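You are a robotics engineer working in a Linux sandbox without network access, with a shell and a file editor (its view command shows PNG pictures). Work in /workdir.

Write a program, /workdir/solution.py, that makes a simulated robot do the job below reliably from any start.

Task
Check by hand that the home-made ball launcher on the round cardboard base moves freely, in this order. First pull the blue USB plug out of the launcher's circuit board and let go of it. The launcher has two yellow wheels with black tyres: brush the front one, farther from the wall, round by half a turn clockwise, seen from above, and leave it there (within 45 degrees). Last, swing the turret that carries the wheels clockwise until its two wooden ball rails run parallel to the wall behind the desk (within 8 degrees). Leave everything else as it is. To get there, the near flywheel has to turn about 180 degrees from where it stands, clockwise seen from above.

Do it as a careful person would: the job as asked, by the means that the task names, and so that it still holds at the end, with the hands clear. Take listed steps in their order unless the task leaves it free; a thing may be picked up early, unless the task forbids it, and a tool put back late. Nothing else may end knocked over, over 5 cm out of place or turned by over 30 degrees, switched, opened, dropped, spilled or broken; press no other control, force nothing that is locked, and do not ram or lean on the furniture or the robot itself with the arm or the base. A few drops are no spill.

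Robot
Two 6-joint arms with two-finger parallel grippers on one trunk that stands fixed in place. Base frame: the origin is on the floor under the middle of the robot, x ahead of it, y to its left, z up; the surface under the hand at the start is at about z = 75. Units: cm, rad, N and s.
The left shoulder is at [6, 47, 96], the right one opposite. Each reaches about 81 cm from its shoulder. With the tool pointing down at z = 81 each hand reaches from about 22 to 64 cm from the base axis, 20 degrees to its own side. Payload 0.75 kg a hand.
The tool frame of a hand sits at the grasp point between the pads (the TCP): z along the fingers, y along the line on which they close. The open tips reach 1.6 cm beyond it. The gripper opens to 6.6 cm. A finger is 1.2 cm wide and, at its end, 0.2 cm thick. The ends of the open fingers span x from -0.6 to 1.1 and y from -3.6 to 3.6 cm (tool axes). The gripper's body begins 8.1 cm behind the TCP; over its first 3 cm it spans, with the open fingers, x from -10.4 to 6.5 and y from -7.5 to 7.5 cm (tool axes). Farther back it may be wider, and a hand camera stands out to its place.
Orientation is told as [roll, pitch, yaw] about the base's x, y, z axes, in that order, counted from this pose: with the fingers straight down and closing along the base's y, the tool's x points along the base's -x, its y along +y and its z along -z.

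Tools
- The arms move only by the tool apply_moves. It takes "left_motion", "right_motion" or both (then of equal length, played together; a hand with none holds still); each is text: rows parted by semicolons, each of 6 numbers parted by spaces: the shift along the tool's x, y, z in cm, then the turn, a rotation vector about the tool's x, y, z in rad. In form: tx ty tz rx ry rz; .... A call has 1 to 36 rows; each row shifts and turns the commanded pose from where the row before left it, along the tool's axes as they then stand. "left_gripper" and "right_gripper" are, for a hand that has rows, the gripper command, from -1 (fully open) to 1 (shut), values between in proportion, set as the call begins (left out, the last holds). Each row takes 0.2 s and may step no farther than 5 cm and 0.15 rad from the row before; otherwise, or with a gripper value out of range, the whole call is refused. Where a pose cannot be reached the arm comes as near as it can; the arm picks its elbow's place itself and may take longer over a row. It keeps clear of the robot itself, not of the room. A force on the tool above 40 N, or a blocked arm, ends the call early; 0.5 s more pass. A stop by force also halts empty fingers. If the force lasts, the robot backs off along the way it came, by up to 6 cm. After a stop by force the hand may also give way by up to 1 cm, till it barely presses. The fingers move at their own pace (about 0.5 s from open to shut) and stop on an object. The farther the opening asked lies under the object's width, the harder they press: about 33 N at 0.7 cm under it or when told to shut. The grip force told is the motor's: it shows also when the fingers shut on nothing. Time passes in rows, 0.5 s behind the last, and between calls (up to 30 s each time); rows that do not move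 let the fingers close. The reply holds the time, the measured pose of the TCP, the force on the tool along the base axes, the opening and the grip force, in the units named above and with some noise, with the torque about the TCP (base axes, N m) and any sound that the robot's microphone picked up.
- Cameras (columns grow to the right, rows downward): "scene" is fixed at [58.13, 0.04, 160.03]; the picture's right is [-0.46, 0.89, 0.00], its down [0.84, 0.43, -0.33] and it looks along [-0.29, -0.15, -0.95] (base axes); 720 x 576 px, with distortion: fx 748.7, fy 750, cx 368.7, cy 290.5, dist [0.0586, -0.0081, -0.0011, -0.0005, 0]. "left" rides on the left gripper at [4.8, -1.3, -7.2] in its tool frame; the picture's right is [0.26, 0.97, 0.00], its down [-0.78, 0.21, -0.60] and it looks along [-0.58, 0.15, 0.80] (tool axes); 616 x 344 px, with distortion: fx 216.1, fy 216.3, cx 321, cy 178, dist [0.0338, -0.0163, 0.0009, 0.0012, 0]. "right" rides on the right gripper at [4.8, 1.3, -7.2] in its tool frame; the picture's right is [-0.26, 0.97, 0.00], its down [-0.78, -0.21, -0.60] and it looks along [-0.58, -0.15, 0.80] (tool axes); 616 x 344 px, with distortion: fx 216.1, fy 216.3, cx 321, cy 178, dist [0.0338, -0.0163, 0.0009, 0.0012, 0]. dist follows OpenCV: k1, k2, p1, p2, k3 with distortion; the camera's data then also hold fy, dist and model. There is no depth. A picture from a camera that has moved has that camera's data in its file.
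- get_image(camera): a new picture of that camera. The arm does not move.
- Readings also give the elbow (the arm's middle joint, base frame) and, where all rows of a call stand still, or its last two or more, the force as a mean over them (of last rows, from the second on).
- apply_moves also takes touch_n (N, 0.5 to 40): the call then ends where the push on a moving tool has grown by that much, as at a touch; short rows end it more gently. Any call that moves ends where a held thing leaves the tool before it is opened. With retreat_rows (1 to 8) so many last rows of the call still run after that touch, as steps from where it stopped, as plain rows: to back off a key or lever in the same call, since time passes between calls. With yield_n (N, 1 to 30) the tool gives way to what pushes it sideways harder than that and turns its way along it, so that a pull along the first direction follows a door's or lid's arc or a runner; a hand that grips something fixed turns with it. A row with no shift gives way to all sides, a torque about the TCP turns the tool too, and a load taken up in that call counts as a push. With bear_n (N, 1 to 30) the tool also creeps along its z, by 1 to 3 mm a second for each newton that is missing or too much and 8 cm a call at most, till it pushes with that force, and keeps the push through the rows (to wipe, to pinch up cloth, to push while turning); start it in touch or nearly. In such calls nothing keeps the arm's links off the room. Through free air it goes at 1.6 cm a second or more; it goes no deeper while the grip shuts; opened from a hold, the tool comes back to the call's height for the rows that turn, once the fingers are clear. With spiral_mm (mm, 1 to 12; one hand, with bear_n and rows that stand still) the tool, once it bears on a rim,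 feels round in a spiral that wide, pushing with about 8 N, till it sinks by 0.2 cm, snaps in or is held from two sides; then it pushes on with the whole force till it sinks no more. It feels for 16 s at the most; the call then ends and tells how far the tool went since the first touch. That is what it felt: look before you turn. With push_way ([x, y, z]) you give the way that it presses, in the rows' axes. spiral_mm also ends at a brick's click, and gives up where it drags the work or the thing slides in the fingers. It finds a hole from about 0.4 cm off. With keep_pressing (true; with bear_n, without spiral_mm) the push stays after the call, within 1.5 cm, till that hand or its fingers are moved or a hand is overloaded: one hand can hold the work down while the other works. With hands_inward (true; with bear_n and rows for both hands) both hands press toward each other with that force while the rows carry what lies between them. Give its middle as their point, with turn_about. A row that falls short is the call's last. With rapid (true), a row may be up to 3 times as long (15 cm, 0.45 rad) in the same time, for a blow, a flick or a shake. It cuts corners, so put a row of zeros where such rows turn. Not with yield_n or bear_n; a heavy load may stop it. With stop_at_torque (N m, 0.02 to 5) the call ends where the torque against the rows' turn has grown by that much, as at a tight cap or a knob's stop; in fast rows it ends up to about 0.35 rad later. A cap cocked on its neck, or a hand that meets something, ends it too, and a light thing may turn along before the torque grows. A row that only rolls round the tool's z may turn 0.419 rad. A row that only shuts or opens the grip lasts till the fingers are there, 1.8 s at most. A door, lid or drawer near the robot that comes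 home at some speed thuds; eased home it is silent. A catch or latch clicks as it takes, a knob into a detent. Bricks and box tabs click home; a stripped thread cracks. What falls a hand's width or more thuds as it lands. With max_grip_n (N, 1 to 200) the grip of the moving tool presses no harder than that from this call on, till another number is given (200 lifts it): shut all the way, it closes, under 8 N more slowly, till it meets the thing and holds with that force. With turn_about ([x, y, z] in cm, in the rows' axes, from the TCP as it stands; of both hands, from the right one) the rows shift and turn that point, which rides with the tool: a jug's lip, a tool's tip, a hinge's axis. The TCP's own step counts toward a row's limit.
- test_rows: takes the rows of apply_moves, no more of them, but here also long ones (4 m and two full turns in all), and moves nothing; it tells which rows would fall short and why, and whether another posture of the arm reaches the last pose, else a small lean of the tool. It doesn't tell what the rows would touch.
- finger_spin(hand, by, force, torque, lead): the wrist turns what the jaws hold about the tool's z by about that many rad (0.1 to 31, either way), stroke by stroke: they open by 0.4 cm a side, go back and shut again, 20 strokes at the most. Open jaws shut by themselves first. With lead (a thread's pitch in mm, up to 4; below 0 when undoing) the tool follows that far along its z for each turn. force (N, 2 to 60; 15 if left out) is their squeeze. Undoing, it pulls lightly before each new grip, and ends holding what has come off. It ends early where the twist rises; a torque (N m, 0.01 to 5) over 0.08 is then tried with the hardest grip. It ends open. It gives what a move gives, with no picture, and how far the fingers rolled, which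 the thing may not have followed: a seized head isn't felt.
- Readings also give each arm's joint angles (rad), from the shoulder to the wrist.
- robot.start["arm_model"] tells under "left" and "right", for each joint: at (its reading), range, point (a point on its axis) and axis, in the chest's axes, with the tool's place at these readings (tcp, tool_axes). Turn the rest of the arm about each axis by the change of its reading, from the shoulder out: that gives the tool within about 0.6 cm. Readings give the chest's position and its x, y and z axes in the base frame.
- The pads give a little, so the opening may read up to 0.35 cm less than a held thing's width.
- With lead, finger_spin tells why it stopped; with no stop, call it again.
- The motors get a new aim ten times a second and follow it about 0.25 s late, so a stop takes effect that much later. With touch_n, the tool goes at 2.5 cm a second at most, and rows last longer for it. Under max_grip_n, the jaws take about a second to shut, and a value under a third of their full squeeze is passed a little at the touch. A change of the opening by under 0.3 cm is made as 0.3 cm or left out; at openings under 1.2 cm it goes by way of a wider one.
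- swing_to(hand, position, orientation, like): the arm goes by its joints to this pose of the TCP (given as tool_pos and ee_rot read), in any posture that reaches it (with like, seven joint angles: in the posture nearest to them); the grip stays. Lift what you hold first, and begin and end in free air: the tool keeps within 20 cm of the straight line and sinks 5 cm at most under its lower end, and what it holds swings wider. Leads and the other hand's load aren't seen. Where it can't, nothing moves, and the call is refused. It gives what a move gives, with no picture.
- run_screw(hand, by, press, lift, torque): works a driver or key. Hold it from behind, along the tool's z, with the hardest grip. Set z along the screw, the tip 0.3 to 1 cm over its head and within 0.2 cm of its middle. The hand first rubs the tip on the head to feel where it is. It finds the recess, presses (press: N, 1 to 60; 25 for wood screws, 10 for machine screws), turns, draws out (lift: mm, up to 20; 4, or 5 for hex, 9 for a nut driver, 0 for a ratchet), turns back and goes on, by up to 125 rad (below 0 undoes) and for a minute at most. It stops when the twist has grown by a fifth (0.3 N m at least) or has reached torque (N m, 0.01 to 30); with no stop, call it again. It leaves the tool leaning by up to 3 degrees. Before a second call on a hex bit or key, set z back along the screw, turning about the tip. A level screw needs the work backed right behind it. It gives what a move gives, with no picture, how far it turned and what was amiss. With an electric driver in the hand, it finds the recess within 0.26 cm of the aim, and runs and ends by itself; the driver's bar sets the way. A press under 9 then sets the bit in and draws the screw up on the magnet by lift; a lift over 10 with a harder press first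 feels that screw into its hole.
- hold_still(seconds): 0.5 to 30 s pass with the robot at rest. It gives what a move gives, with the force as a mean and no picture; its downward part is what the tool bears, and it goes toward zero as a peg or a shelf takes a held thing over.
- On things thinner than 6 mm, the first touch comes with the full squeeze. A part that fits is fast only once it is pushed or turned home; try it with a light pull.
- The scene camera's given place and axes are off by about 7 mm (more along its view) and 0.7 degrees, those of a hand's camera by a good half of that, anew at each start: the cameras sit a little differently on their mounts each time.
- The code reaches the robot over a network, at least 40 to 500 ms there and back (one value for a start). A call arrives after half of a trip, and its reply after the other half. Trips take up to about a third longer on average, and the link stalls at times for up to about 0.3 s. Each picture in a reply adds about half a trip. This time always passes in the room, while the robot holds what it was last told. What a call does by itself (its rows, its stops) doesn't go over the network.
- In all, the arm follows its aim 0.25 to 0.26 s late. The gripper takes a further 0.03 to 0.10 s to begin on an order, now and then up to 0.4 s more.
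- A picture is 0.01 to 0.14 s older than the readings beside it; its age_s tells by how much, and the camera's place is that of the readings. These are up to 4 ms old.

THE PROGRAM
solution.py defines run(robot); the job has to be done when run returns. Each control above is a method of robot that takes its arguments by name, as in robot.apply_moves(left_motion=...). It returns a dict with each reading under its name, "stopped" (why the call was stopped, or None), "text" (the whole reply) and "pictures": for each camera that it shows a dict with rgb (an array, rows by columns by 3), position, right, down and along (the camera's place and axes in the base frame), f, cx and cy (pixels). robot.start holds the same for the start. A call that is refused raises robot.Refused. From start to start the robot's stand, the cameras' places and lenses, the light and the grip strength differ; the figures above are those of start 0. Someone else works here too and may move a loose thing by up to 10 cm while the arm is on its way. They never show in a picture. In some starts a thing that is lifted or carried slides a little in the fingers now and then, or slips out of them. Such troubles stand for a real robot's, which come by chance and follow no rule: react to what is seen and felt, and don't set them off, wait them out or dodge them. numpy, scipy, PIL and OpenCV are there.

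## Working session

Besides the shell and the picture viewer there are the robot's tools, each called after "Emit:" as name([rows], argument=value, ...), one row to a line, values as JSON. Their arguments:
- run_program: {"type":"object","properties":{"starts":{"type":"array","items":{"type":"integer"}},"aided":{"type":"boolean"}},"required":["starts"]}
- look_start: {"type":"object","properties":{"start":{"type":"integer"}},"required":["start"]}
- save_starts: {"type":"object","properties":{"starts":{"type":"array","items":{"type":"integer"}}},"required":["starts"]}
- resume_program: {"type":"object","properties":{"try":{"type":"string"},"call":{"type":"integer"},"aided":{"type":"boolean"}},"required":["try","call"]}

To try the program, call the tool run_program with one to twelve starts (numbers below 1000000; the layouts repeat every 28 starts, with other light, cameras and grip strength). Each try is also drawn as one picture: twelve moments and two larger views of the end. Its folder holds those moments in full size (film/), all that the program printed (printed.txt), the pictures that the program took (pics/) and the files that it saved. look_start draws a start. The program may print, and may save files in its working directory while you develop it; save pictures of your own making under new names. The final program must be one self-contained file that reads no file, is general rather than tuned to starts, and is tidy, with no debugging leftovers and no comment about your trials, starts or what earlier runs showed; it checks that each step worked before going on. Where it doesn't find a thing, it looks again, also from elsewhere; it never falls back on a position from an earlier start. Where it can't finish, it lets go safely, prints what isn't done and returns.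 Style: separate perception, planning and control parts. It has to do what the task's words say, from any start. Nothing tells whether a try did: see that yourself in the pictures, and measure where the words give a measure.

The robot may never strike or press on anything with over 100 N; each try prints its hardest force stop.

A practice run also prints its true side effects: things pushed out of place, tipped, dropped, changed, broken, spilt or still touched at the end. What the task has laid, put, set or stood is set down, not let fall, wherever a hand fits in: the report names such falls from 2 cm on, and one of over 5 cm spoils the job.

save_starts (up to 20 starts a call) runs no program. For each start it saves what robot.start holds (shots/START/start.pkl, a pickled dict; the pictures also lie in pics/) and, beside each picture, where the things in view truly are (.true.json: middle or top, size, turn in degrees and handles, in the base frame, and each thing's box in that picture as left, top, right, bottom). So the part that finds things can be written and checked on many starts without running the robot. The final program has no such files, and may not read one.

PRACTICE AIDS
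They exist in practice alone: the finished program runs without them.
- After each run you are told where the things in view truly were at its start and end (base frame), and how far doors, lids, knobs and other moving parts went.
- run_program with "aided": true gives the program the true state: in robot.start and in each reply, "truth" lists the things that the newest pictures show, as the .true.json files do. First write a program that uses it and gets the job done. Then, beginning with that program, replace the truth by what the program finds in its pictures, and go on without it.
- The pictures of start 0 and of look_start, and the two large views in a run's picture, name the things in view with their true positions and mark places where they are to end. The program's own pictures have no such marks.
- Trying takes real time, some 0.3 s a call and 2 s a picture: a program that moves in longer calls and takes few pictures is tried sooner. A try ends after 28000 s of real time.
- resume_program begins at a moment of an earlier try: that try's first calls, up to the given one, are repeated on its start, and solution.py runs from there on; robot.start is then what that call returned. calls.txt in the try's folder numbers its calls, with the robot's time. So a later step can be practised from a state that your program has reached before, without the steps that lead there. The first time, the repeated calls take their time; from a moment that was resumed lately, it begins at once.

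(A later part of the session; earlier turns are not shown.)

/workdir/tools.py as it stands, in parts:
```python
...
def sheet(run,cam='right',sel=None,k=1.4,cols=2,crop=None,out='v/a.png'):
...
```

```bash
cd /workdir && wc -l src/final.py && sed -n 1,420p src/final.py
```

```text
929 src/final.py
"""Unplug the ball launcher, brush its near flywheel round by half a turn and swing its turret.

The launcher stands loose, so the left hand holds its cardboard base down while the right hand
pulls the plug. Everything is found from the two yellow wheel rims and the plug's blue body.
Lengths are in cm, angles in rad and forces in N.
"""
from contextlib import suppress
from dataclasses import dataclass, replace

import cv2
import numpy as np
from scipy.ndimage import map_coordinates
from scipy.optimize import least_squares
from scipy.spatial.transform import Rotation

DEG = np.pi / 180
UP = np.array([0.0, 0.0, 1.0])

# The launcher's shape. Heights count from the top of the near wheel. Turret axes: from the
# turret's pivot, x from the near wheel to the far one. Base axes: x along the plug, inward.
RIM_RADIUS = 2.53
SPOKES = 5
NEAR_WHEEL = np.array([-7.06, -0.47, 0.0])      # turret axes
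WHEEL_TO_WHEEL = np.array([10.5, 0.0, 0.2])     # turret axes
CROSSBAR = np.array([-7.9, -9.07, -3.25])       # turret axes: free end of the rails' crossbar
PLUG = np.array([-9.3, -8.8, -14.65])           # base axes: middle of the seated plug
PLUG_TOP = 0.55                                 # over its middle
BARE_CARDBOARD = np.array([-8.6, 7.0, -15.65])  # base axes: left of the motor driver
TURRET_TRAVEL = 30 * DEG

# The gripper's shape, in tool axes.
FINGERTIP = np.array([-0.47, 0.0, 1.25])        # lowest corner of the shut, tilted fingers
FINGER_END_Z = 1.44
# Outline of the finger nearer to the camera and of the other: x of the end's upper corner,
# slope of the edge behind it, x of the lower corner, slope of the edge behind that.
FINGER_OUTLINES = ((0.89, 0.23, -0.14, -0.13), (0.88, 0.10, -0.05, -0.23))
OPEN, ROUND_CROSSBAR, AJAR, SHUT = -1.0, -0.2, 0.05, 1.0


class Failure(Exception):
    """A step could not be done."""


def wrap(angle, period=2 * np.pi):
    return (angle + period / 2) % period - period / 2


def turn(vector):
    return cv2.Rodrigues(np.asarray(vector, float))[0]


def turn_vector(matrix):
    return Rotation.from_matrix(matrix).as_rotvec()


def ahead(heading):
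    return np.array([np.cos(heading), np.sin(heading), 0.0])


def bearing(vector):
    return np.arctan2(vector[1], vector[0])


# ------------------------------------------------------------------------------------------
# Perception
# ------------------------------------------------------------------------------------------

@dataclass
class View:
    """A picture with its lens and the pose of its camera."""
    rgb: np.ndarray
    lens: np.ndarray
    distortion: np.ndarray
    origin: np.ndarray
    axes: np.ndarray

    @classmethod
    def of(cls, picture):
        lens = np.array([[picture["f"], 0, picture["cx"]],
                         [0, picture.get("fy", picture["f"]), picture["cy"]], [0, 0, 1.0]])
        return cls(np.asarray(picture["rgb"]), lens, np.array(picture.get("dist", [0] * 5), float),
                   np.array(picture["position"], float),
                   np.array([picture["right"], picture["down"], picture["along"]], float).T)

    def moved(self, position, rotation):
        return replace(self, origin=position + rotation @ self.origin, axes=rotation @ self.axes)

    def rays(self, pixels):
        pixels = np.asarray(pixels, float).reshape(-1, 1, 2)
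        flat = cv2.undistortPoints(pixels, self.lens, self.distortion)[:, 0]
        return np.c_[flat, np.ones(len(flat))] @ self.axes.T

    def on_level(self, pixels, height):
        rays = self.rays(pixels)
        return self.origin + rays * (height - self.origin[2]) / np.minimum(rays[:, 2:], -1e-3)

    def project(self, points):
        local = (np.asarray(points, float) - self.origin) @ self.axes
        x, y = np.moveaxis(local[..., :2] / np.maximum(local[..., 2:], 1e-3), -1, 0)
        k1, k2, p1, p2, k3 = self.distortion
        r2 = np.minimum(x * x + y * y, 3.5)
        gain = 1 + r2 * (k1 + r2 * (k2 + r2 * k3))
        bent = np.stack([x * gain + 2 * p1 * x * y + p2 * (r2 + 2 * x * x),
                         y * gain + 2 * p2 * x * y + p1 * (r2 + 2 * y * y)], -1)
        return bent * np.diag(self.lens)[:2] + self.lens[:2, 2]

    def sample(self, layer, points, outside=np.nan):
        pixels = self.project(points)
        return map_coordinates(layer, [pixels[..., 1], pixels[..., 0]], order=1, cval=outside)

    def channels(self):
        return np.moveaxis(cv2.GaussianBlur(self.rgb.astype(np.float32), (0, 0), 0.7), -1, 0)


@dataclass
class Rim:
    """A yellow wheel rim: its centre in space and the pixels of its outer edge."""
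    centre: np.ndarray
    edge: np.ndarray


def yellow_layers(view):
    """How strongly yellow each pixel is, and whether it has the wheels' colour."""
    red, green, blue = view.channels()
    strength = np.minimum(red, green) - blue
    mask = (strength > 0.42 * np.maximum(red, green) + 6) & (green > 0.62 * red) & (green < 1.15 * red)
    return strength, mask.astype(np.float32)


def rings(centre, radii, count=72):
    angles = np.arange(count) * 2 * np.pi / count
    return centre + np.multiply.outer(radii, np.c_[np.cos(angles), np.sin(angles), 0 * angles])


def outer_circle(points):
    """The circle through three of these points that most of the others lie on."""
    a, b, c = points[np.random.default_rng(0).integers(len(points), size=(3, 300))]
    sides = np.stack([b - a, c - a], 1)
    sums = np.stack([(b * b - a * a).sum(1), (c * c - a * a).sum(1)], 1) / 2
    centres = (np.linalg.pinv(sides) @ sums[..., None])[..., 0]
    radii = np.linalg.norm(a - centres, axis=1) + 1e-9
    off = np.linalg.norm(points - centres[:, None], axis=2) / radii[:, None] - 1
    votes = (abs(off) < 0.05).sum(1) - 0.3 * (off > 0.1).sum(1)
    best = np.argmax(votes * (radii < 0.8 * np.ptp(points, axis=0).max()))
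    return centres[best], radii[best]


def trace_rim(view, strength, mask, centre):
    """Follow the edge between rim and tyre round a rough centre; the size gives the range."""
    for _ in range(2):
        spokes = rings(centre, np.linspace(0.75, 1.25, 51) * RIM_RADIUS).swapaxes(0, 1)
        edge = []
        for points, level, yellow in zip(spokes, view.sample(strength, spokes), view.sample(mask, spokes)):
            inside = np.flatnonzero(yellow > 0.5)
            if len(inside) < 3 or inside[-1] > 46 or np.isnan(level).any():
                continue
            first = max(inside[-1] - 18, 0)
            peak = first + level[first:inside[-1] + 1].argmax()
            half = (level[peak] + level[peak:].min()) / 2
            past = peak + np.argmax(level[peak:] < half)
            if past > peak:
                share = (level[past - 1] - half) / (level[past - 1] - level[past])
                edge.append(points[past - 1] + share * (points[past] - points[past - 1]))
        if len(edge) < 25:
            return None
        edge = np.array(edge)
        fit = least_squares(lambda c: np.linalg.norm(edge[:, :2] - c[:2], axis=1) - c[2],
                            [*centre[:2], RIM_RADIUS], loss="cauchy", f_scale=0.05)
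        edge = edge[abs(fit.fun) < 0.17]
        centre = view.origin + (np.r_[fit.x[:2], centre[2]] - view.origin) * RIM_RADIUS / fit.x[2]
    return Rim(centre, view.project(edge)) if len(edge) >= 30 else None


def find_rims(view):
    """All level yellow rims with a dark tyre round them."""
    strength, mask = yellow_layers(view)
    grey = view.rgb.mean(2)
    blobs = cv2.morphologyEx(mask.astype(np.uint8), cv2.MORPH_CLOSE, np.ones((3, 3), np.uint8))
    rims = []
    for outline in cv2.findContours(blobs, cv2.RETR_EXTERNAL, cv2.CHAIN_APPROX_NONE)[0]:
        if cv2.contourArea(cv2.convexHull(outline)) < 250:
            continue
        rays = view.rays(outline)
        if (rays[:, 2] > -0.15 * np.linalg.norm(rays, axis=1)).any():
            continue
        middle, radius = outer_circle(rays[:, :2] / -rays[:, 2:])
        rim = trace_rim(view, strength, mask, view.origin + np.r_[middle, -1] * RIM_RADIUS / radius)
        if rim is None:
            continue
        face = rings(rim.centre, [0.3, 0.8, 2.35])
        tyre = np.nanmedian(view.sample(grey, rings(rim.centre, [2.9])))
        if (tyre < 0.75 * np.nanpercentile(view.sample(grey, face), 70)
                and np.nanmean(view.sample(mask, face)) > 0.4):
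            rims.append(rim)
    return rims


def find_wheels(view, expected=None):
    """The near and the far wheel, or None for either. Seen alone, a wheel counts as the near one
    only where that is expected."""
    rims = sorted(find_rims(view), key=lambda rim: rim.centre[0])
    for index, near in enumerate(rims):
        for far in rims[index + 1:]:
            apart = far.centre - near.centre
            if abs(np.hypot(*apart[:2]) - WHEEL_TO_WHEEL[0]) < 2.5 and abs(apart[2]) < 4:
                return near, far
    close = [rim for rim in rims if expected is not None and np.hypot(*(rim.centre - expected)[:2]) < 5]
    return (close[0] if close else None), None


def at_height(view, rim, height):
    """The rim's centre where its height is known better than its size tells."""
    return view.on_level(view.project(rim.centre), height)[0]


def wheel_line(view, near, far):
    """The bearing from the near wheel to the far one."""
    return bearing(at_height(view, far, near.centre[2] + WHEEL_TO_WHEEL[2]) - near.centre)


def spoke_phase(view, centre):
    """The bearing of the wheel's spokes, known up to their spacing; None if they don't show."""
    yellow = view.sample(yellow_layers(view)[0], rings(centre - 0.2 * UP, [1.3, 1.5, 1.7, 1.9], 120), 0.0)
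    waves = np.fft.rfft(yellow.mean(0))
    if abs(waves[SPOKES]) < 0.4 * np.linalg.norm(waves[1:]):
        return None
    return -np.angle(waves[SPOKES]) / SPOKES


def find_plug(view, guess, heading, reach):
    """The middle of the plug within reach of a guess and at its height, or None."""
    cell = 0.05
    red, green, blue = view.channels()
    blueness = np.clip(((blue - np.maximum(red, green)) / (blue + 15) - 0.08) / 0.15, 0, 1)
    along, across = np.meshgrid(np.arange(-2.2, 2.61, cell), np.arange(-1.3, 1.31, cell), indexing="ij")
    body = (along > -1.0) & (along < 1.4) & (abs(across) < 0.65)
    sleeve = (along <= -1.0) & (abs(across) < 0.35)
    around = ~body & (along > -1.0) | (abs(across) > 0.7)
    template = (body + 0.5 * sleeve - 0.6 * around) / body.sum()
    x, y = np.meshgrid(np.arange(-2.2 - reach, 2.61 + reach, cell),
                       np.arange(-1.3 - reach, 1.31 + reach, cell), indexing="ij")
    axes = turn(heading * UP)
    patch = view.sample(blueness, guess + np.stack([x, y, 0 * x + PLUG_TOP], -1) @ axes.T, 0.0)
    match = cv2.matchTemplate(patch.astype(np.float32), template.astype(np.float32), cv2.TM_CCORR)
    match = cv2.GaussianBlur(match, (0, 0), 2)
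    best = np.unravel_index(match.argmax(), match.shape)
    if match[best] < 0.25:
        return None
    return guess + axes @ np.r_[np.array(best) * cell - reach, 0]


def wall_normal(views, wheel):
    """The bearing square to the wall, from the long level edges behind the launcher, or None."""
    bearings, weights = [], []
    for view in views:
        grey = cv2.cvtColor(view.rgb, cv2.COLOR_RGB2GRAY)
        lines = cv2.createLineSegmentDetector().detect(grey)[0]
        for ends in [] if lines is None else lines.reshape(-1, 2, 2):
            length = np.linalg.norm(ends[1] - ends[0])
            rays = view.rays(ends)
            if length < 30 or (rays[:, 2] > -0.3 * np.linalg.norm(rays, axis=1)).any():
                continue
            a, b = view.on_level(ends, wheel[2] + BARE_CARDBOARD[2])
            normal = wrap(bearing(b - a) - np.pi / 2, np.pi)
            if min(a[0], b[0]) > wheel[0] + 20 and abs(normal) < 30 * DEG:
                bearings.append(normal)
                weights.append(length)
    bearings, weights = np.array(bearings), np.array(weights)
    if not len(bearings):
        return None
    agree = abs(bearings[:, None] - bearings) < 1.5 * DEG
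    best = agree[np.argmax(agree @ weights)]
    return np.average(bearings[best], weights=weights[best]) if weights[best].sum() > 200 else None


def finger_edges(half_opening, camera_side):
    """Points along the three edges that outline each open finger, in tool axes."""
    steps = np.linspace(0.15, 1, 24)[:, None]
    edges = []
    for side, (upper_x, upper_slope, lower_x, lower_slope) in zip((camera_side, -camera_side), FINGER_OUTLINES):
        upper = np.array([upper_x, half_opening, FINGER_END_Z])
        lower = np.array([lower_x, half_opening + 0.03, FINGER_END_Z])
        edges += [points * [1, side, 1] for points in (
            upper + steps * 2.2 * np.array([upper_slope, 0.35, -1]),
            lower + steps * 4.5 * np.array([lower_slope, 0, -1]),
            upper + (steps - 0.075) * (lower - upper))]
    return np.array(edges)


def camera_mount_shift(views, half_opening):
    """How far a hand camera sits from its stated place, from the outline of the open fingers.
    The views are in tool axes."""
    edges = finger_edges(half_opening, np.sign(views[0].origin[1]))
    slopes = []
    for view in views:
        image = cv2.GaussianBlur(np.log(view.rgb.astype(np.float32) + 20), (0, 0), 1.0)
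        slopes.append([cv2.Sobel(image, cv2.CV_32F, *order) / 8 for order in ((1, 0), (0, 1))])
    best = np.zeros(3)
    for step, counts in ((0.15, (7, 7, 14)), (0.05, (3, 3, 4)), (0.015, (3, 3, 3))):
        grid = np.stack(np.meshgrid(*[np.arange(-n, n + 1) * step for n in counts]), -1).reshape(-1, 3)
        shifts = best + grid @ views[0].axes.T
        pixels = views[0].project(edges - shifts[:, None, None]).astype(np.float32)
        way = pixels[:, :, -1:] - pixels[:, :, :1]
        score = 0
        for pair in slopes:
            du, dv = [cv2.remap(slope, pixels.reshape(len(shifts), -1, 2), None, cv2.INTER_LINEAR)
                      .reshape(*pixels.shape[:-1], 3) for slope in pair]
            across = ((du * way[..., 1:] - dv * way[..., :1]) ** 2).sum(-1)
            along = ((du * way[..., :1] + dv * way[..., 1:]) ** 2).sum(-1)
            score = score + ((across - along) / (across + along + 0.04 ** 2)).mean(2) @ ([1, 1, 0.3] * 2)
        best = shifts[np.argmax(score)]
    return best


def fit_joint_offsets(arm, shots, expected):
    """The joint offsets under which all shots show the wheels level and in one place.
    Gives the offsets, the near wheel and the wheel line, or None if the shots don't agree."""
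    offsets, centre, line = arm.offsets, expected, None
    for _ in range(2):
        seen = []
        for shot in shots:
            view = arm.view(shot, offsets)
            near, far = find_wheels(view, centre)
            if near:
                seen.append((shot, near, far))
                centre = near.centre
                line = wheel_line(view, near, far) if far else line
        if len(seen) < 3:
            return None

        def misfit(x):
            errors = [x[:6] / JOINT_OFFSET_SPREAD, x[9:10], x[10:] / 0.12]
            for (shot, *rims), slack in zip(seen, x[10:].reshape(-1, 3)):
                view = arm.view(shot, x[:6])
                for rim, place in zip(rims, (0, turn(x[9] * UP) @ WHEEL_TO_WHEEL)):
                    if rim:
                        middle = x[6:9] + slack + place
                        radii = np.linalg.norm(view.on_level(rim.edge, middle[2]) - middle, axis=1)
                        errors.append(np.arcsinh((radii - RIM_RADIUS) / 0.08) * 0.7)
            return np.concatenate(errors)

        x = least_squares(misfit, np.r_[offsets, centre, line or 0, np.zeros(3 * len(seen))],
                          x_scale="jac", max_nfev=40).x
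        offsets, centre, line = x[:6], x[6:9], None if line is None else x[9]
    return (offsets, centre, line) if line is not None and abs(x[10:]).max() < 0.4 else None


# ------------------------------------------------------------------------------------------
# Planning
# ------------------------------------------------------------------------------------------

STROKE_RADIUS = 2.35


def attitude(tilt, yaw=0.0, spin=np.pi):
    """Tool axes with the fingers tilted forward from straight down; the usual spin puts the
    camera on top."""
    return turn(yaw * UP) @ turn([0, -tilt, 0]) @ np.diag([-1.0, 1.0, -1.0]) @ turn(spin * UP)


@dataclass
class Turret:
    """Where the near wheel's top is, and the bearing from it to the far wheel."""
    wheel: np.ndarray
    line: float

    @property
    def pivot(self):
        return self.wheel - turn(self.line * UP) @ NEAR_WHEEL

    def swung(self, angle):
        return Turret(self.pivot + turn((self.line + angle) * UP) @ NEAR_WHEEL, self.line + angle)

    def on_base(self, point, heading):
        return self.pivot + turn(heading * UP) @ point

    def heading_of_base(self, seated_plug):
        return wrap(bearing(seated_plug - self.pivot) - bearing(PLUG))


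def turning_over(start, side):
    """From fingers down to camera on top, drawn back from the desk."""
    place = np.array([min(start[0], 29.0), side * 20.0, 103.0])
    return [(np.r_[place[:2], start[2]], attitude(0, 0, 0)), (place, attitude(30 * DEG, 0, 0)),
            (place, attitude(50 * DEG, 0, side * np.pi / 2)), (place, attitude(62 * DEG, -side * 15 * DEG))]


def parking(wheel, side):
    return wheel + [-17, side * 18, 8], attitude(62 * DEG, -side * 15 * DEG)


def search_poses(side):
    """Views over the desk from high up in front of it."""
    return [(np.array([29.0, side * y, 110.0]), attitude(72 * DEG, -side * yaw * DEG))
            for y, yaw in ((20, 15), (8, 15), (8, -15))]


def survey_poses(wheel, side):
    """Views of the wheels from the side, from high up and from the front, all well clear of them."""
    return [(wheel + [x, side * y, z], attitude(tilt * DEG, -side * yaw * DEG))
            for x, y, z, tilt, yaw in ((-11, 9, 7, 72, 10), (-7, 4, 15, 55, 15), (-10, 1, 7, 60, 5))]


def wheel_view_poses(wheel, side):
    """Views of both wheels between the open fingers and past the feed tube, the best one first."""
    yaw = (10 - side * 5) * DEG
    return [(wheel + turn(yaw * UP) @ [x, side * y, z], attitude(60 * DEG, yaw))
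            for x, y, z in ((-4.6, 1.9, 6), (-6.3, 0.4, 9), (-9, 2.8, 14))]


def lane_pose(wheel, side):
    """A hand between the robot's body and the launcher, where it can sink and rise freely."""
    return wheel + [-10.5, 2 + side * 8, 5], attitude(60 * DEG, -side * 5 * DEG)


def way_home(wheel, side):
    return [lane_pose(wheel, side), parking(wheel, side)]
```

```bash
cd /workdir && sed -n 420,929p src/final.py
```

```text
def plug_pose(plug, heading, back=0.0, up=0.0):
    """The right hand round the plug's body, or back from there and above it."""
    return plug + turn(heading * UP) @ [-0.8 - back, 0, 0.35 + up], attitude(58 * DEG, heading)


def tip_pose(point, axes):
    return point - axes @ FINGERTIP, axes


def hold_pose(spot, heading, back=0.0, up=0.0):
    """The left fingertips on the cardboard, or back from there and above it."""
    yaw = heading - 8 * DEG
    return tip_pose(spot + turn(yaw * UP) @ [-back, 0, up], attitude(60 * DEG, yaw))


def stroke_start(turret, angle):
    """Where a clockwise stroke over the wheel's face begins. Halfway, its push points away from
    the turret's pivot, so that the turret stays."""
    outward = turret.wheel - turret.pivot
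    middle = bearing(outward) + np.arccos(-STROKE_RADIUS / np.linalg.norm(outward))
    return turret.wheel + turn((middle + angle / 2) * UP) @ [STROKE_RADIUS, 0, 0]


def stroke_points(turret, start, angle, swing):
    """The path of a point on the wheel as that turns clockwise and the turret swings."""
    return [turret.swung(share * swing).wheel + turn(-share * angle * UP) @ (start - turret.wheel)
            for share in np.arange(1, 7) / 6]


def stroke_attitudes(side):
    """The steepest first: only the fingers' very ends have grip, their flanks slide. The left
    hand comes straighter from the front, to stay off the feed tube."""
    return [attitude(tilt * DEG, (9 - side * 23) * DEG) for tilt in (30, 33, 36, 38)]


def crossbar_pose(turret, up=0.0):
    """The right hand round the free end of the crossbar, or above it."""
    axes = turn(turret.line * UP)
    return turret.pivot + axes @ (CROSSBAR + [-0.3 * up, 0, 0.3 + up]), attitude(48 * DEG, turret.line)


# ------------------------------------------------------------------------------------------
# Control
# ------------------------------------------------------------------------------------------

JOINTS = [0, 1, 3, 4, 5, 6]
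JOINT_OFFSET_SPREAD = np.array([1.2, 1.2, 1.2, 3, 3, 3]) * DEG
FRICTION_LEAD = np.array([0.003, 0.020, 0.008, 0.003, 0.004, 0.004])
JOINT_STIFFNESS = np.array([450.0, 220.0, 265.0, 80.0, 300.0, 40.0])    # N m / rad
TIP_STIFFNESS = 8.0     # N / cm, upward


class Arm:
    """One arm with its camera and the turret as that sees it. Poses are corrected for the joint
    offsets, and each soft joint is aimed ahead of its goal by as much as its friction was last
    seen to hold it back."""

    def __init__(self, robot, name):
        self.robot, self.name, self.side = robot, name, 1 if name == "left" else -1
        self.reply = robot.start
        self.model = {key: np.array(robot.start["arm_model"][name][key], float)
                      for key in ("at", "range", "point", "axis", "tcp", "tool_axes")}
        self.offsets, self.mount_shift = np.zeros(6), np.zeros(3)
        self.aim = self.joints
        self.leads = np.array([-FRICTION_LEAD, FRICTION_LEAD])
        self.way_out = []
        self.turret = None

    def read(self, what):
        return self.reply[f"{self.name}_{what}"]

    @property
    def joints(self):
        return np.array(self.read("joint angles"))[JOINTS]

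    @property
    def pose(self):
        return self.forward(self.joints + self.offsets)

    @property
    def tip(self):
        position, axes = self.pose
        return position + axes @ FINGERTIP

    def forward(self, joints):
        model, rotation = self.model, np.eye(3)
        position = np.array(self.robot.start["chest position"], float)
        for index, angle in zip(JOINTS, joints):
            axis, point = model["axis"][index], model["point"][index]
            step = turn(axis / np.linalg.norm(axis) * (angle - model["at"][index]))
            position, rotation = position + rotation @ (point - step @ point), rotation @ step
        return position + rotation @ model["tcp"], rotation @ model["tool_axes"].T

    def inverse(self, position, rotation, near):
        def miss(joints):
            place, axes = self.forward(joints + self.offsets)
            return np.r_[place - position, 14 * (axes - rotation).ravel()]

        low, high = self.model["range"][JOINTS].T + [[0.04], [-0.04]]
        return least_squares(miss, np.clip(near, low + 1e-3, high - 1e-3), bounds=(low, high),
                             method="dogbox", xtol=1e-5).x

    def bend(self, pose):
        """How far the elbow is still bent at this pose; zero if it is out of reach."""
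        joints = self.inverse(*pose, self.joints)
        return joints[2] * (np.linalg.norm(self.forward(joints + self.offsets)[0] - pose[0]) < 0.05)

    def shoot(self):
        """A picture in tool axes, with the joint angles at which it was taken."""
        view = View.of(self.robot.get_image(camera=self.name)["pictures"][self.name])
        axes = Rotation.from_euler("xyz", self.read("ee_rot")).as_matrix() @ np.diag([-1.0, 1.0, -1.0])
        return view.moved(-axes.T @ self.read("tool_pos"), axes.T), self.joints

    def view(self, shot, offsets=None):
        view, joints = shot
        position, rotation = self.forward(joints + (self.offsets if offsets is None else offsets))
        return view.moved(position + rotation @ self.mount_shift, rotation)

    def look(self):
        return self.view(self.shoot())

    def play(self, aims, grip=None, **options):
        """Run through these joint aims, one row each where the robot allows that. Tells whether
        the robot took them all as they were."""
        rows, ends, taken = [], [], True
        for start, end in zip([self.aim] + aims, aims):
            (a, axes_a), (b, axes_b) = self.forward(start), self.forward(end)
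            spin = turn_vector(axes_a.T @ axes_b)
            count = 1 + int(max(np.linalg.norm(b - a) / 4.5, np.linalg.norm(spin) / 0.14))
            for k in range(count):
                rows.append(np.r_[(axes_a @ turn(spin * k / count)).T @ (b - a), spin] / count)
                ends.append(start + (end - start) * (k + 1) / count)
        if grip is not None:
            options[f"{self.name}_gripper"] = grip
        for first in range(0, len(rows), 36):
            motion = ";".join(" ".join(f"{value:.5f}" for value in row) for row in rows[first:first + 36])
            self.reply = self.robot.apply_moves(**{f"{self.name}_motion": motion}, **options)
            if self.reply["stopped"]:
                self.aim = self.joints
                raise Failure(f"the {self.name} hand was stopped ({self.reply['stopped']})")
            self.aim = ends[first:first + 36][-1]
            if "out of reach" in self.reply["text"]:
                self.aim, taken = self.joints + np.clip(self.aim - self.joints, *self.leads), False
        return taken

    def joint_path(self, poses, step):
        path, (position, rotation) = [self.joints], self.pose
        for index, (goal, axes) in enumerate(poses, 1):
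            spin = turn_vector(rotation.T @ axes)
            count = 1 + int(max(np.linalg.norm(goal - position) / step, np.linalg.norm(spin) / 0.12))
            shares = np.arange(1, count + 1) / count
            if index == len(poses) and step > 1:
                shares = np.r_[shares[:-1], 1 - np.array([0.45, 0.15, 0]) / count]
            for share in shares:
                path.append(self.inverse(position + share * (goal - position),
                                         rotation @ turn(share * spin), path[-1]))
            position, rotation = goal, axes

    def move(self, *poses, step=3.0, grip=None, load=None):
        """Go through these poses by steps of this length. With a load (N, downward) the hand
        is in touch with something."""
        path = self.joint_path(poses, step)
        push = np.zeros(6) if load is None else self.push(load)
        lead, aims = np.clip(self.aim - path[0], *self.leads), []
        for start, end in zip(path, path[1:]):
            wanted = np.where(end - start > 2e-4, self.leads[1], np.where(end - start < -2e-4, self.leads[0], lead))
            if abs(start + wanted + push - (aims[-1] if aims else self.aim)).max() > 0.01:
                aims.append(start + wanted + push)
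            aims.append(end + wanted + push)
            lead = wanted
        if self.play(aims, grip) and load is None:
            self.learn_leads(path)

    def shift(self, by):
        """Go straight on from where the hand is, in touch with something at first."""
        position, axes = self.pose
        self.move((position + by, axes), step=0.9, load=0)

    def learn_leads(self, path):
        lead = self.aim - self.joints
        for joint, way in enumerate((path[-1] > path[-2]).astype(int)):
            moved = (self.joints - path[0])[joint] * (2 * way - 1) > 0.004
            change = lead[joint] - self.leads[way, joint]
            if moved or change * (2 * way - 1) > 0:
                self.leads[way, joint] += change
                self.leads[1 - way, joint] += change / 2
        self.leads = np.sort(self.leads, axis=0)

    def go(self, pose, within=0.3, **options):
        """Go to a pose in free air and close in on it."""
        for _ in range(3):
            self.move(pose, **options)
            miss = np.linalg.norm(self.pose[0] - pose[0])
            if miss < within:
                return
        if miss > within + 0.7:
            raise Failure(f"the {self.name} hand does not get to where it is needed")

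    def push(self, force):
        """The change of the joint aims that presses straight down with this force."""
        joints = self.joints
        height = self.forward(joints)[0][2]
        levers = np.array([self.forward(joints + nudge)[0][2] - height for nudge in np.eye(6) * 1e-4]) / 1e-2
        return -force * levers / JOINT_STIFFNESS

    def lean(self, force):
        """Press down harder by this much."""
        change = self.push(force)
        self.play([self.aim + change * min(k / 4, 1) for k in range(1, 7)])

    def press(self, force):
        """Lean down until the force reading has come to this. Tells whether it has."""
        level = self.tip[2]
        for _ in range(8):
            missing = force - self.read("ft_force")[2]
            if missing < 2.5 or level - self.tip[2] > 2:
                break
            self.lean(min(0.8 * missing, 12))
        return missing < 5

    def grip(self, command, **options):
        self.play([self.aim] * 4, command, **options)
        return self.read("gripper_width")

    def leave(self):
        """Let go of what is held and take the way out into free air."""
        if self.read("gripper_width") > 0.5 and self.read("finger_force") > 4:
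            self.grip(AJAR)
        if self.way_out and np.linalg.norm(self.way_out[0][0] - self.pose[0]) < 4:
            self.move(self.way_out.pop(0), step=0.7, load=0)
        if self.way_out:
            self.move(*self.way_out)
        self.way_out = []


# ------------------------------------------------------------------------------------------
# The job
# ------------------------------------------------------------------------------------------

HOLD_FORCE = 30.0
PULL_LOAD = 8.0
BRUSH_FORCE = 6.0
PULL = 3.0
EASY_BEND = 0.85            # a straighter arm moves jerkily and misreads forces
STROKE = 38 * DEG           # well under the spokes' spacing, so that turns can be counted
WHEEL_GOAL = 174 * DEG      # the turret's swing adds to it as seen from above
SHORT_OF_WALL = 0.5 * DEG   # the turret's end stop lies just beyond


class Job:
    """The steps and what is known so far. Each arm places things in its own corrected frame;
    the wall is in that of the right arm."""

    def __init__(self, robot):
        self.robot = robot
        self.left, self.right = Arm(robot, "left"), Arm(robot, "right")
        self.wall = self.turret_on_base = None
        self.spokes, self.turned, self.stroke = None, 0.0, 0.0

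    # Looking

    def wheel_from_above(self):
        view = View.of(self.robot.get_image(camera="scene")["pictures"]["scene"])
        return view, min(find_rims(view), key=lambda rim: rim.centre[0], default=None)

    def check_in_place(self, before):
        view, rim = self.wheel_from_above()
        if before and rim and np.linalg.norm(at_height(view, rim, before.centre[2]) - before.centre) > 0.7:
            raise Failure("the launcher has been moved")

    def search(self, arm, by_hand):
        """Roughly where the near wheel is."""
        rim = None if by_hand else self.wheel_from_above()[1]
        for pose in search_poses(arm.side):
            if rim is None:
                arm.move(pose, grip=OPEN)
                rim = find_wheels(arm.look())[0]
        if rim is None:
            raise Failure("the launcher's wheels are not to be seen")
        return rim.centre

    def calibrate(self, arm, wheel, poses, shots):
        """Add shots from these poses and correct the arm by all of them. Tells whether they agree."""
        for pose in poses:
            arm.move(pose, grip=OPEN)
            shots.append(arm.shoot())
        arm.mount_shift = camera_mount_shift([view for view, _ in shots], arm.read("gripper_width") / 2)
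        fit = fit_joint_offsets(arm, shots, wheel)
        if fit:
            arm.offsets, arm.turret = fit[0], Turret(*fit[1:])
        return fit is not None

    def survey(self, arm):
        """Find the turret, first from a distance and then from close by."""
        for by_hand in (False, True):
            wheel, shots = self.search(arm, by_hand), []
            arm.way_out = way_home(wheel, arm.side)
            found = self.calibrate(arm, wheel, survey_poses(wheel, arm.side), shots)
            wheel = arm.turret.wheel if found else wheel + 2 * UP
            if self.calibrate(arm, wheel, wheel_view_poses(wheel, arm.side)[:1], shots):
                if arm is self.right:
                    self.wall = wall_normal([arm.view(shot) for shot in shots], arm.turret.wheel)
                return
            arm.leave()
        raise Failure(f"the {arm.name} camera does not show the wheels in one place")

    def look_at_wheels(self, arm):
        """Bring the turret and the count of the near wheel's turning up to date."""
        for _ in range(2):
            for pose in wheel_view_poses(arm.turret.wheel, arm.side):
                arm.move(pose, grip=OPEN)
                arm.way_out = way_home(arm.turret.wheel, arm.side)
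                view = arm.look()
                near, far = find_wheels(view)
                phase = far and spoke_phase(view, near.centre)
                if phase is not None:
                    arm.turret = Turret(at_height(view, near, arm.turret.wheel[2]), wheel_line(view, near, far))
                    return self.count_turning(phase - arm.turret.line)
            arm.leave()
            self.survey(arm)
        raise Failure("the wheel's spokes are not to be seen")

    def count_turning(self, spokes):
        if self.spokes is not None:
            likely = 0.7 * self.stroke
            self.turned += likely + wrap(self.spokes - spokes - likely, 2 * np.pi / SPOKES)
        self.spokes, self.stroke = spokes, 0.0

    def look_at_wall(self):
        views = []
        for pose in search_poses(self.right.side):
            self.right.move(pose)
            views.append(self.right.look())
        self.wall = wall_normal(views, self.right.turret.wheel)
        if self.wall is None:
            raise Failure("the wall is not to be seen")

    def look_at_plug(self, heading):
        """The plug's middle, seen from above its socket and then from closer by; or None."""
        arm = self.right
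        seat = arm.turret.on_base(PLUG, heading)
        way_out = [plug_pose(seat, heading, 6.5, 7)] + way_home(arm.turret.wheel, arm.side)
        for up, grip in ((7, AJAR), (11, OPEN)):
            arm.go(plug_pose(seat, heading, 6.5, up), grip=grip)
            arm.way_out = list(way_out)
            plug = find_plug(arm.look(), seat - ahead(heading), heading, 3.5)
            if plug is not None:
                arm.go(plug_pose(plug, heading, 3.5, 4), grip=AJAR)
                closer = find_plug(arm.look(), plug, heading, 1.0)
                return plug if closer is None else closer
        return None

    # Acting

    def get_ready(self):
        for arm in (self.left, self.right):
            arm.move(*turning_over(arm.pose[0], arm.side), grip=OPEN)

    def hold_base(self, seen):
        """Press the cardboard down with the left fingertips."""
        arm, turret = self.left, self.left.turret
        heading = turret.line - self.turret_on_base
        spot = turret.on_base(BARE_CARDBOARD, heading)
        way = [hold_pose(spot, heading, *away) for away in ((7.5, 7), (5, 4.5), (0.8, 2.2))]
        arm.way_out = way_home(turret.wheel, arm.side)
        arm.move(lane_pose(turret.wheel, arm.side), way[0], grip=SHUT)
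        arm.way_out.insert(0, way[0])
        arm.go(way[1])
        self.check_in_place(seen)
        arm.way_out[:0] = way[2], way[1]
        arm.move(way[2], hold_pose(spot, heading, 0, 0.5), step=1.0)
        if not arm.press(HOLD_FORCE) or abs(arm.tip[2] - spot[2]) > 1.2:
            raise Failure("the left hand has no hold on the cardboard")

    def pull_plug(self, plug, heading, distance):
        """Bear down a little while pulling, which keeps this side of the base from sliding.
        Tells whether the plug was heard to come out and stayed between the fingers."""
        arm, heard = self.right, ""
        arm.way_out.insert(0, plug_pose(plug, heading, 2, 3))
        arm.go(plug_pose(plug, heading, 0.3, 1.8), within=0.2)
        arm.go(plug_pose(plug, heading), within=0.25, step=0.7)
        if 0.8 < arm.grip(SHUT, max_grip_n=200) < 1.8:
            position, axes = arm.pose
            for share, load in ((0.6, PULL_LOAD), (1.0, 0)):
                arm.move((position - share * distance * ahead(heading) - 0.1 * UP, axes), step=0.5, load=load)
                heard += str(arm.reply.get("heard"))
        came_out = "pop" in heard and arm.read("gripper_width") > 0.8
        arm.grip(AJAR)
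        arm.shift(3 * UP)
        return came_out

    def plug_gap(self, plug, heading):
        """How far the plug lies from its seat, outward."""
        return (self.right.turret.on_base(PLUG, heading) - plug) @ ahead(heading)

    def unplug(self):
        arm, seen = self.right, self.wheel_from_above()[1]
        self.survey(self.left)
        self.left.leave()
        self.survey(arm)
        arm.move(lane_pose(arm.turret.wheel, arm.side))
        self.check_in_place(seen)
        if self.turret_on_base is None:
            plug = self.look_at_plug(arm.turret.line - TURRET_TRAVEL / 2)
            if plug is None:
                raise Failure("the plug is not to be seen")
            self.turret_on_base = arm.turret.line - arm.turret.heading_of_base(plug)
        heading = arm.turret.line - self.turret_on_base
        self.hold_base(seen)
        plug = self.look_at_plug(heading)
        if plug is None:
            raise Failure("the plug is not to be seen")
        came_out = self.pull_plug(plug, heading, np.clip(PULL - self.plug_gap(plug, heading), 1, PULL))
        plug = self.look_at_plug(heading)
        self.left.leave()
        arm.move(*arm.way_out[:-1])
        self.look_at_wheels(arm)
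        if not (came_out if plug is None else self.plug_gap(plug, heading) > 0.6 * PULL):
            raise Failure("the plug has not come clear of its socket")

    def brush(self, arm, angle, swing):
        """One stroke of the shut fingertips, to turn the wheel clockwise by this angle."""
        turret = arm.turret
        start, choices = stroke_start(turret, angle), stroke_attitudes(arm.side)
        axes = next((axes for axes in choices if arm.bend(tip_pose(start, axes)) > EASY_BEND), choices[-1])
        arm.move(tip_pose(start + 3 * UP, axes), grip=SHUT)
        arm.way_out.insert(0, tip_pose(start + 3 * UP, axes))
        arm.go(tip_pose(start + 1.8 * UP, axes), within=0.4, step=0.7)
        arm.move(tip_pose(start + 0.5 * UP, axes), step=0.5)
        arm.lean(BRUSH_FORCE + TIP_STIFFNESS * np.clip(arm.tip[2] - start[2], 0, 1))
        self.stroke = angle
        arm.move(*[tip_pose(point, arm.pose[1]) for point in stroke_points(turret, arm.tip, angle, swing)],
                 step=0.7, load=BRUSH_FORCE)
        arm.shift(2 * UP)

    def turn_wheel(self):
        """Stroke by stroke, with the arm that has to stretch less; each stroke also leads the
        turret back to where it stood."""
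        idle, arm = sorted((self.left, self.right), key=lambda arm: arm.bend(
            tip_pose(stroke_start(arm.turret, STROKE), stroke_attitudes(arm.side)[-1])))
        idle.leave()
        self.look_at_wheels(arm)
        line = arm.turret.line
        for _ in range(10):
            if abs(WHEEL_GOAL - self.turned) < 10 * DEG:
                return
            self.brush(arm, np.clip(WHEEL_GOAL - self.turned, -STROKE, STROKE),
                       np.clip(line - arm.turret.line, -3 * DEG, 3 * DEG))
            self.look_at_wheels(arm)
        if abs(WHEEL_GOAL - self.turned) > 25 * DEG:
            raise Failure(f"the wheel has turned by {self.turned / DEG:.0f} degrees")

    def swing(self, angle):
        """Take the crossbar's free end and lead it round the pivot by this angle."""
        arm, turret = self.right, self.right.turret
        arm.move(crossbar_pose(turret, 7), grip=ROUND_CROSSBAR)
        arm.way_out.insert(0, crossbar_pose(turret, 7))
        arm.go(crossbar_pose(turret, 2.5))
        arm.go(crossbar_pose(turret), within=0.3, step=0.7)
        if 1.2 < arm.grip(SHUT, max_grip_n=10) < 2.6:
            arm.turret = turret.swung(angle)
            arm.move(*[crossbar_pose(turret.swung(a)) for a in np.linspace(0, angle, 9)[1:]], step=0.7, load=0)
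        arm.grip(ROUND_CROSSBAR)
        arm.shift(3 * UP)
        arm.move(crossbar_pose(arm.turret, 8))

    def swing_turret(self):
        arm = self.right
        self.left.leave()
        if self.wall is None:
            self.look_at_wall()
        self.look_at_wheels(arm)
        for _ in range(3):
            angle = wrap(self.wall + SHORT_OF_WALL - arm.turret.line)
            if abs(angle) < 2.5 * DEG:
                return
            self.swing(angle)
            self.look_at_wheels(arm)
        if abs(wrap(self.wall - arm.turret.line)) > 5 * DEG:
            raise Failure("the rails do not stay parallel to the wall")

    def clear_hands(self):
        for arm in (self.right, self.left):
            for _ in range(2):
                with suppress(Failure, self.robot.Refused):
                    arm.leave()


def run(robot):
    job = Job(robot)
    steps = [("turn the hands to the launcher", job.get_ready), ("pull the USB plug", job.unplug),
             ("turn the front wheel", job.turn_wheel), ("swing the turret", job.swing_turret)]
    failures = 0
    while steps and failures < 5:
        name, step = steps[0]
        try:
            step()
            steps.pop(0)
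        except (Failure, robot.Refused) as trouble:
            failures += 1
            print(f"Could not {name}: {trouble}.")
            job.clear_hands()
    job.clear_hands()
    if steps:
        print("Not done: " + ", ".join(name for name, _ in steps) + ".")
    else:
        print(f"Done: the plug is out, the wheel has turned by {job.turned / DEG:.0f} degrees and the rails "
              f"lie {abs(wrap(job.right.turret.line - job.wall)) / DEG:.0f} degrees off the wall's line.")
```

```bash
cd /workdir && cat src/exp2.py; echo ------; cat src/dev.py; echo -----; cat tools.py; ls runs/027_start21 runs/027_start21/pics runs/027_start0/pics
```

```text
ONCE=set()
def once(k):
    if k in ONCE: return False
    ONCE.add(k); return True
_w=Job.wheel_from_above
Job.wheel_from_above=lambda s:(_w(s)[0],None)
_wn=wall_normal
def wall_normal(views,wheel):
    r=_wn(views,wheel); print('wall',len(views),r and round(r/DEG,2))
    return r if len(views)==3 else None
_g=Arm.grip
def grip(s,c,**k):
    r=_g(s,c,**k)
    if k.get('max_grip_n') and once(k['max_grip_n']): raise Failure('injected')
    return r
Arm.grip=grip
_b=Job.brush
def brush(s,arm,*a):
    _b(s,arm,*a)
    if s.turned>60*DEG and once('stale'): arm.turret=Turret(arm.turret.wheel+[-4,-7,0],arm.turret.line)
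Job.brush=brush
------


class Tap:
    """Dev only: records replies."""
    def __init__(s,robot): s._r=robot; s.start=robot.start; s.Refused=robot.Refused; s.log=[robot.start]
    def __getattr__(s,n):
        def call(**kw):
            r=getattr(s._r,n)(**kw); s.log.append(dict(r,args=kw,notes=[]))
            if r.get('stopped'): note('STOPPED',r['stopped'])
            if r.get('heard'): note('HEARD',r['heard'])
            for k in r:
                if 'out of reach' in k: note('SHORT',k,r[k])
            return r
        return call
def note(*a):
    TAP.log[-1].setdefault('notes',[]).append(a)
    if a[0] in('STOPPED','SHORT') or a[0]=='HEARD' and a[1]!='pop': print(len(TAP.log)-1,*[np.round(x,2) if isinstance(x,(float,np.ndarray)) else x for x in a])
def truths():
    for r in TAP.log[::-1]:
        if r.get('pictures'): return {t['name']:t for t in r.get('truth') or []}
def tr():
    t=truths(); return [t.get(n,{}).get(k) for n,k in(('near flywheel','now'),('launcher turret','now'),('launcher turret','pivot'),('far flywheel','now'),('usb plug','centre'))]
def hook(c,n,f):
    g=getattr(c,n)
    def w(s,*a,**k):
        r=g(s,*a,**k); f(s,r,*a); return r
    setattr(c,n,w)
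hook(Job,'calibrate',lambda s,r,a,*x:note('fit',a.name,a.mount_shift,r,a.offsets/DEG,a.turret and a.turret.wheel,a.turret and a.turret.line/DEG))
hook(Job,'survey',lambda s,r,a:note('wall',s.wall and s.wall/DEG))
hook(Job,'look_at_wheels',lambda s,r,a:note('wheels',a.name,s.turned/DEG,a.turret.wheel,'off wall',(a.turret.line-(s.wall or 0))/DEG,'true',tr()[:4]))
hook(Job,'look_at_plug',lambda s,r,*a:note('plug',None if r is None else r-s.right.turret.wheel,'true',tr()[1:3],tr()[4]))
hook(Job,'hold_base',lambda s,r,*a:note('hold',s.turret_on_base/DEG,s.left.tip-s.left.turret.wheel,s.left.read('ft_force')))
hook(Arm,'grip',lambda s,r,*a:note('grip',r,s.pose[0],s.read('ft_force')))
_run=run
def run(robot):
    import pickle
    global TAP
    TAP=Tap(robot); np.set_printoptions(precision=2,suppress=True,linewidth=170)
    try: _run(TAP)
    finally: pickle.dump(TAP.log,open('log.pkl','wb'))
-----
import cv2, numpy as np, json, pickle
def load(s): return pickle.load(open(f'/workdir/shots/{s}/start.pkl','rb'))
def truth(s):
    d={}
    for c in ('left','right','scene'):
        for t in json.load(open(f'/workdir/shots/{s}/pics/000_{c}.true.json'))['things']:
            d[t['name']]=t
    return d
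def montage(ims,cols,path):
    h=max(i.shape[0] for i in ims); w=max(i.shape[1] for i in ims)
    rows=(len(ims)+cols-1)//cols
    M=np.zeros((rows*h,cols*w,3),np.uint8)
    for k,i in enumerate(ims):
        M[k//cols*h:k//cols*h+i.shape[0],k%cols*w:k%cols*w+i.shape[1]]=i
    cv2.imwrite(path,M[:,:,::-1])
import glob
def sheet(run,cam='right',sel=None,k=1.4,cols=2,crop=None,out='v/a.png'):
    fs=sorted(glob.glob(f'/workdir/runs/{run}*/pics/*{cam}.png'))
    if sel is not None: fs=[fs[i] for i in sel if -len(fs)<=i<len(fs)]
    ims=[]
    for f in fs:
        i=cv2.imread(f)[:,:,::-1]
        if crop: i=i[crop[1]:crop[3],crop[0]:crop[2]]
        i=cv2.resize(i,None,fx=k,fy=k,interpolation=cv2.INTER_CUBIC).copy()
        cv2.putText(i,f.split('/')[-1][:3],(3,18),0,.6,(255,255,0),2); ims.append(i)
    montage(ims,cols,out)
def log(run): return pickle.load(open(sorted(glob.glob(f'/workdir/runs/{run}*/log.pkl'))[0],'rb'))
def camR(p): return np.array([p['right'],p['down'],p['along']])
def camK(p): return np.array([[p['f'],0,p['cx']],[0,p['fy'],p['cy']],[0,0,1.]])
def proj(p,X):
    X=np.atleast_2d(np.array(X,float)); c=(X-p['position'])@camR(p).T
    return cv2.projectPoints(c,np.zeros(3),np.zeros(3),camK(p),np.array(p['dist'],float))[0][:,0]
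def jac(m,q):
    from lib1 import fk,Rot
    P,O=fk(m,q);J=[]
    for i in(0,1,3,4,5,6):
        d=np.zeros(7);d[i]=1e-5;P1,O1=fk(m,q+d);J.append(np.r_[(P1-P)/100,Rot.from_matrix(O1@O.T).as_rotvec()]/1e-5)
    return np.array(J).T
def taus(run,h,t0,t1,s=0):
    am=load(s)['arm_model'][h];prev=None
    for r in log(run):
        if 'time' in r and h+'_joint angles' in r:
            q=np.array(r[h+'_joint angles'])
            if t0<=r['time']<=t1: print(r['time'],'dq',np.round(np.delete(q-prev,2)*1e3),'tau',np.round(jac(am,q).T@np.r_[r[h+'_ft_force'],r[h+'_wrist_torque']],2))
            prev=q
    print('per N of Fx',np.round(jac(am,q)[0],2),'Fz',np.round(jac(am,q)[2],2))
runs/027_start0/pics:
000_left.json
000_left.png
000_right.json
000_right.png
000_scene.json
000_scene.png
007_scene.json
007_scene.png
008_scene.json
008_scene.png
010_left.json
010_left.png
012_left.json
012_left.png
015_left.json
015_left.png
017_left.json
017_left.png
019_left.json
019_left.png
022_left.json
022_left.png
024_scene.json
024_scene.png
026_right.json
026_right.png
028_right.json
028_right.png
031_right.json
031_right.png
033_right.json
033_right.png
035_right.json
035_right.png
038_right.json
038_right.png
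040_scene.json
040_scene.png
043_right.json
043_right.png
046_right.json
046_right.png
050_scene.json
050_scene.png
059_right.json
059_right.png
062_right.json
062_right.png
074_scene.json
074_scene.png
075_scene.json
075_scene.png
077_left.json
077_left.png
079_left.json
079_left.png
082_left.json
082_left.png
083_scene.json
083_scene.png
084_scene.json
084_scene.png
086_left.json
086_left.png
088_left.json
088_left.png
091_left.json
091_left.png
092_scene.json
092_scene.png
093_scene.json
093_scene.png
095_left.json
095_left.png
097_left.json
097_left.png
100_left.json
100_left.png
101_scene.json
101_scene.png
102_scene.json
102_scene.png
104_left.json
104_left.png
106_left.json
106_left.png
109_left.json
109_left.png
111_left.json
111_left.png
113_left.json
113_left.png
116_left.json
116_left.png
118_scene.json
118_scene.png
120_right.json
120_right.png
122_right.json
122_right.png
124_right.json
124_right.png
127_right.json
127_right.png
129_right.json
129_right.png
132_scene.json
132_scene.png
135_scene.json
135_scene.png
144_right.json
144_right.png
146_right.json
146_right.png
157_right.json
157_right.png
160_right.json
160_right.png
166_right.json
166_right.png
168_right.json
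168_right.png
177_right.json
177_right.png
186_right.json
186_right.png
195_right.json
195_right.png
204_right.json
204_right.png
213_right.json
213_right.png
215_right.json
215_right.png
217_right.json
217_right.png
219_right.json
219_right.png
222_right.json
222_right.png

runs/027_start21:
calls.txt
film
film.png
log.pkl
pics
printed.txt
solution.py

runs/027_start21/pics:
000_left.json
000_left.png
000_right.json
000_right.png
000_scene.json
000_scene.png
007_scene.json
007_scene.png
008_scene.json
008_scene.png
010_left.json
010_left.png
013_left.json
013_left.png
015_left.json
015_left.png
016_scene.json
016_scene.png
017_scene.json
017_scene.png
019_left.json
019_left.png
022_left.json
022_left.png
024_left.json
024_left.png
025_scene.json
025_scene.png
026_scene.json
026_scene.png
028_left.json
028_left.png
031_left.json
031_left.png
033_left.json
033_left.png
034_scene.json
034_scene.png
035_scene.json
035_scene.png
037_left.json
037_left.png
040_left.json
040_left.png
042_left.json
042_left.png
043_scene.json
043_scene.png
044_scene.json
044_scene.png
046_left.json
046_left.png
049_left.json
049_left.png
051_left.json
051_left.png
```

```bash
cd /workdir && python -c "
from tools import *
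sheet('027_start21','left',sel=[1,2,3],k=1.4,cols=2,out='v/a.png')
sheet('027_start0','left',sel=[1,2,7,8,9],k=1.2,cols=2,out='v/b.png')
"
```

```text
(no output)
```

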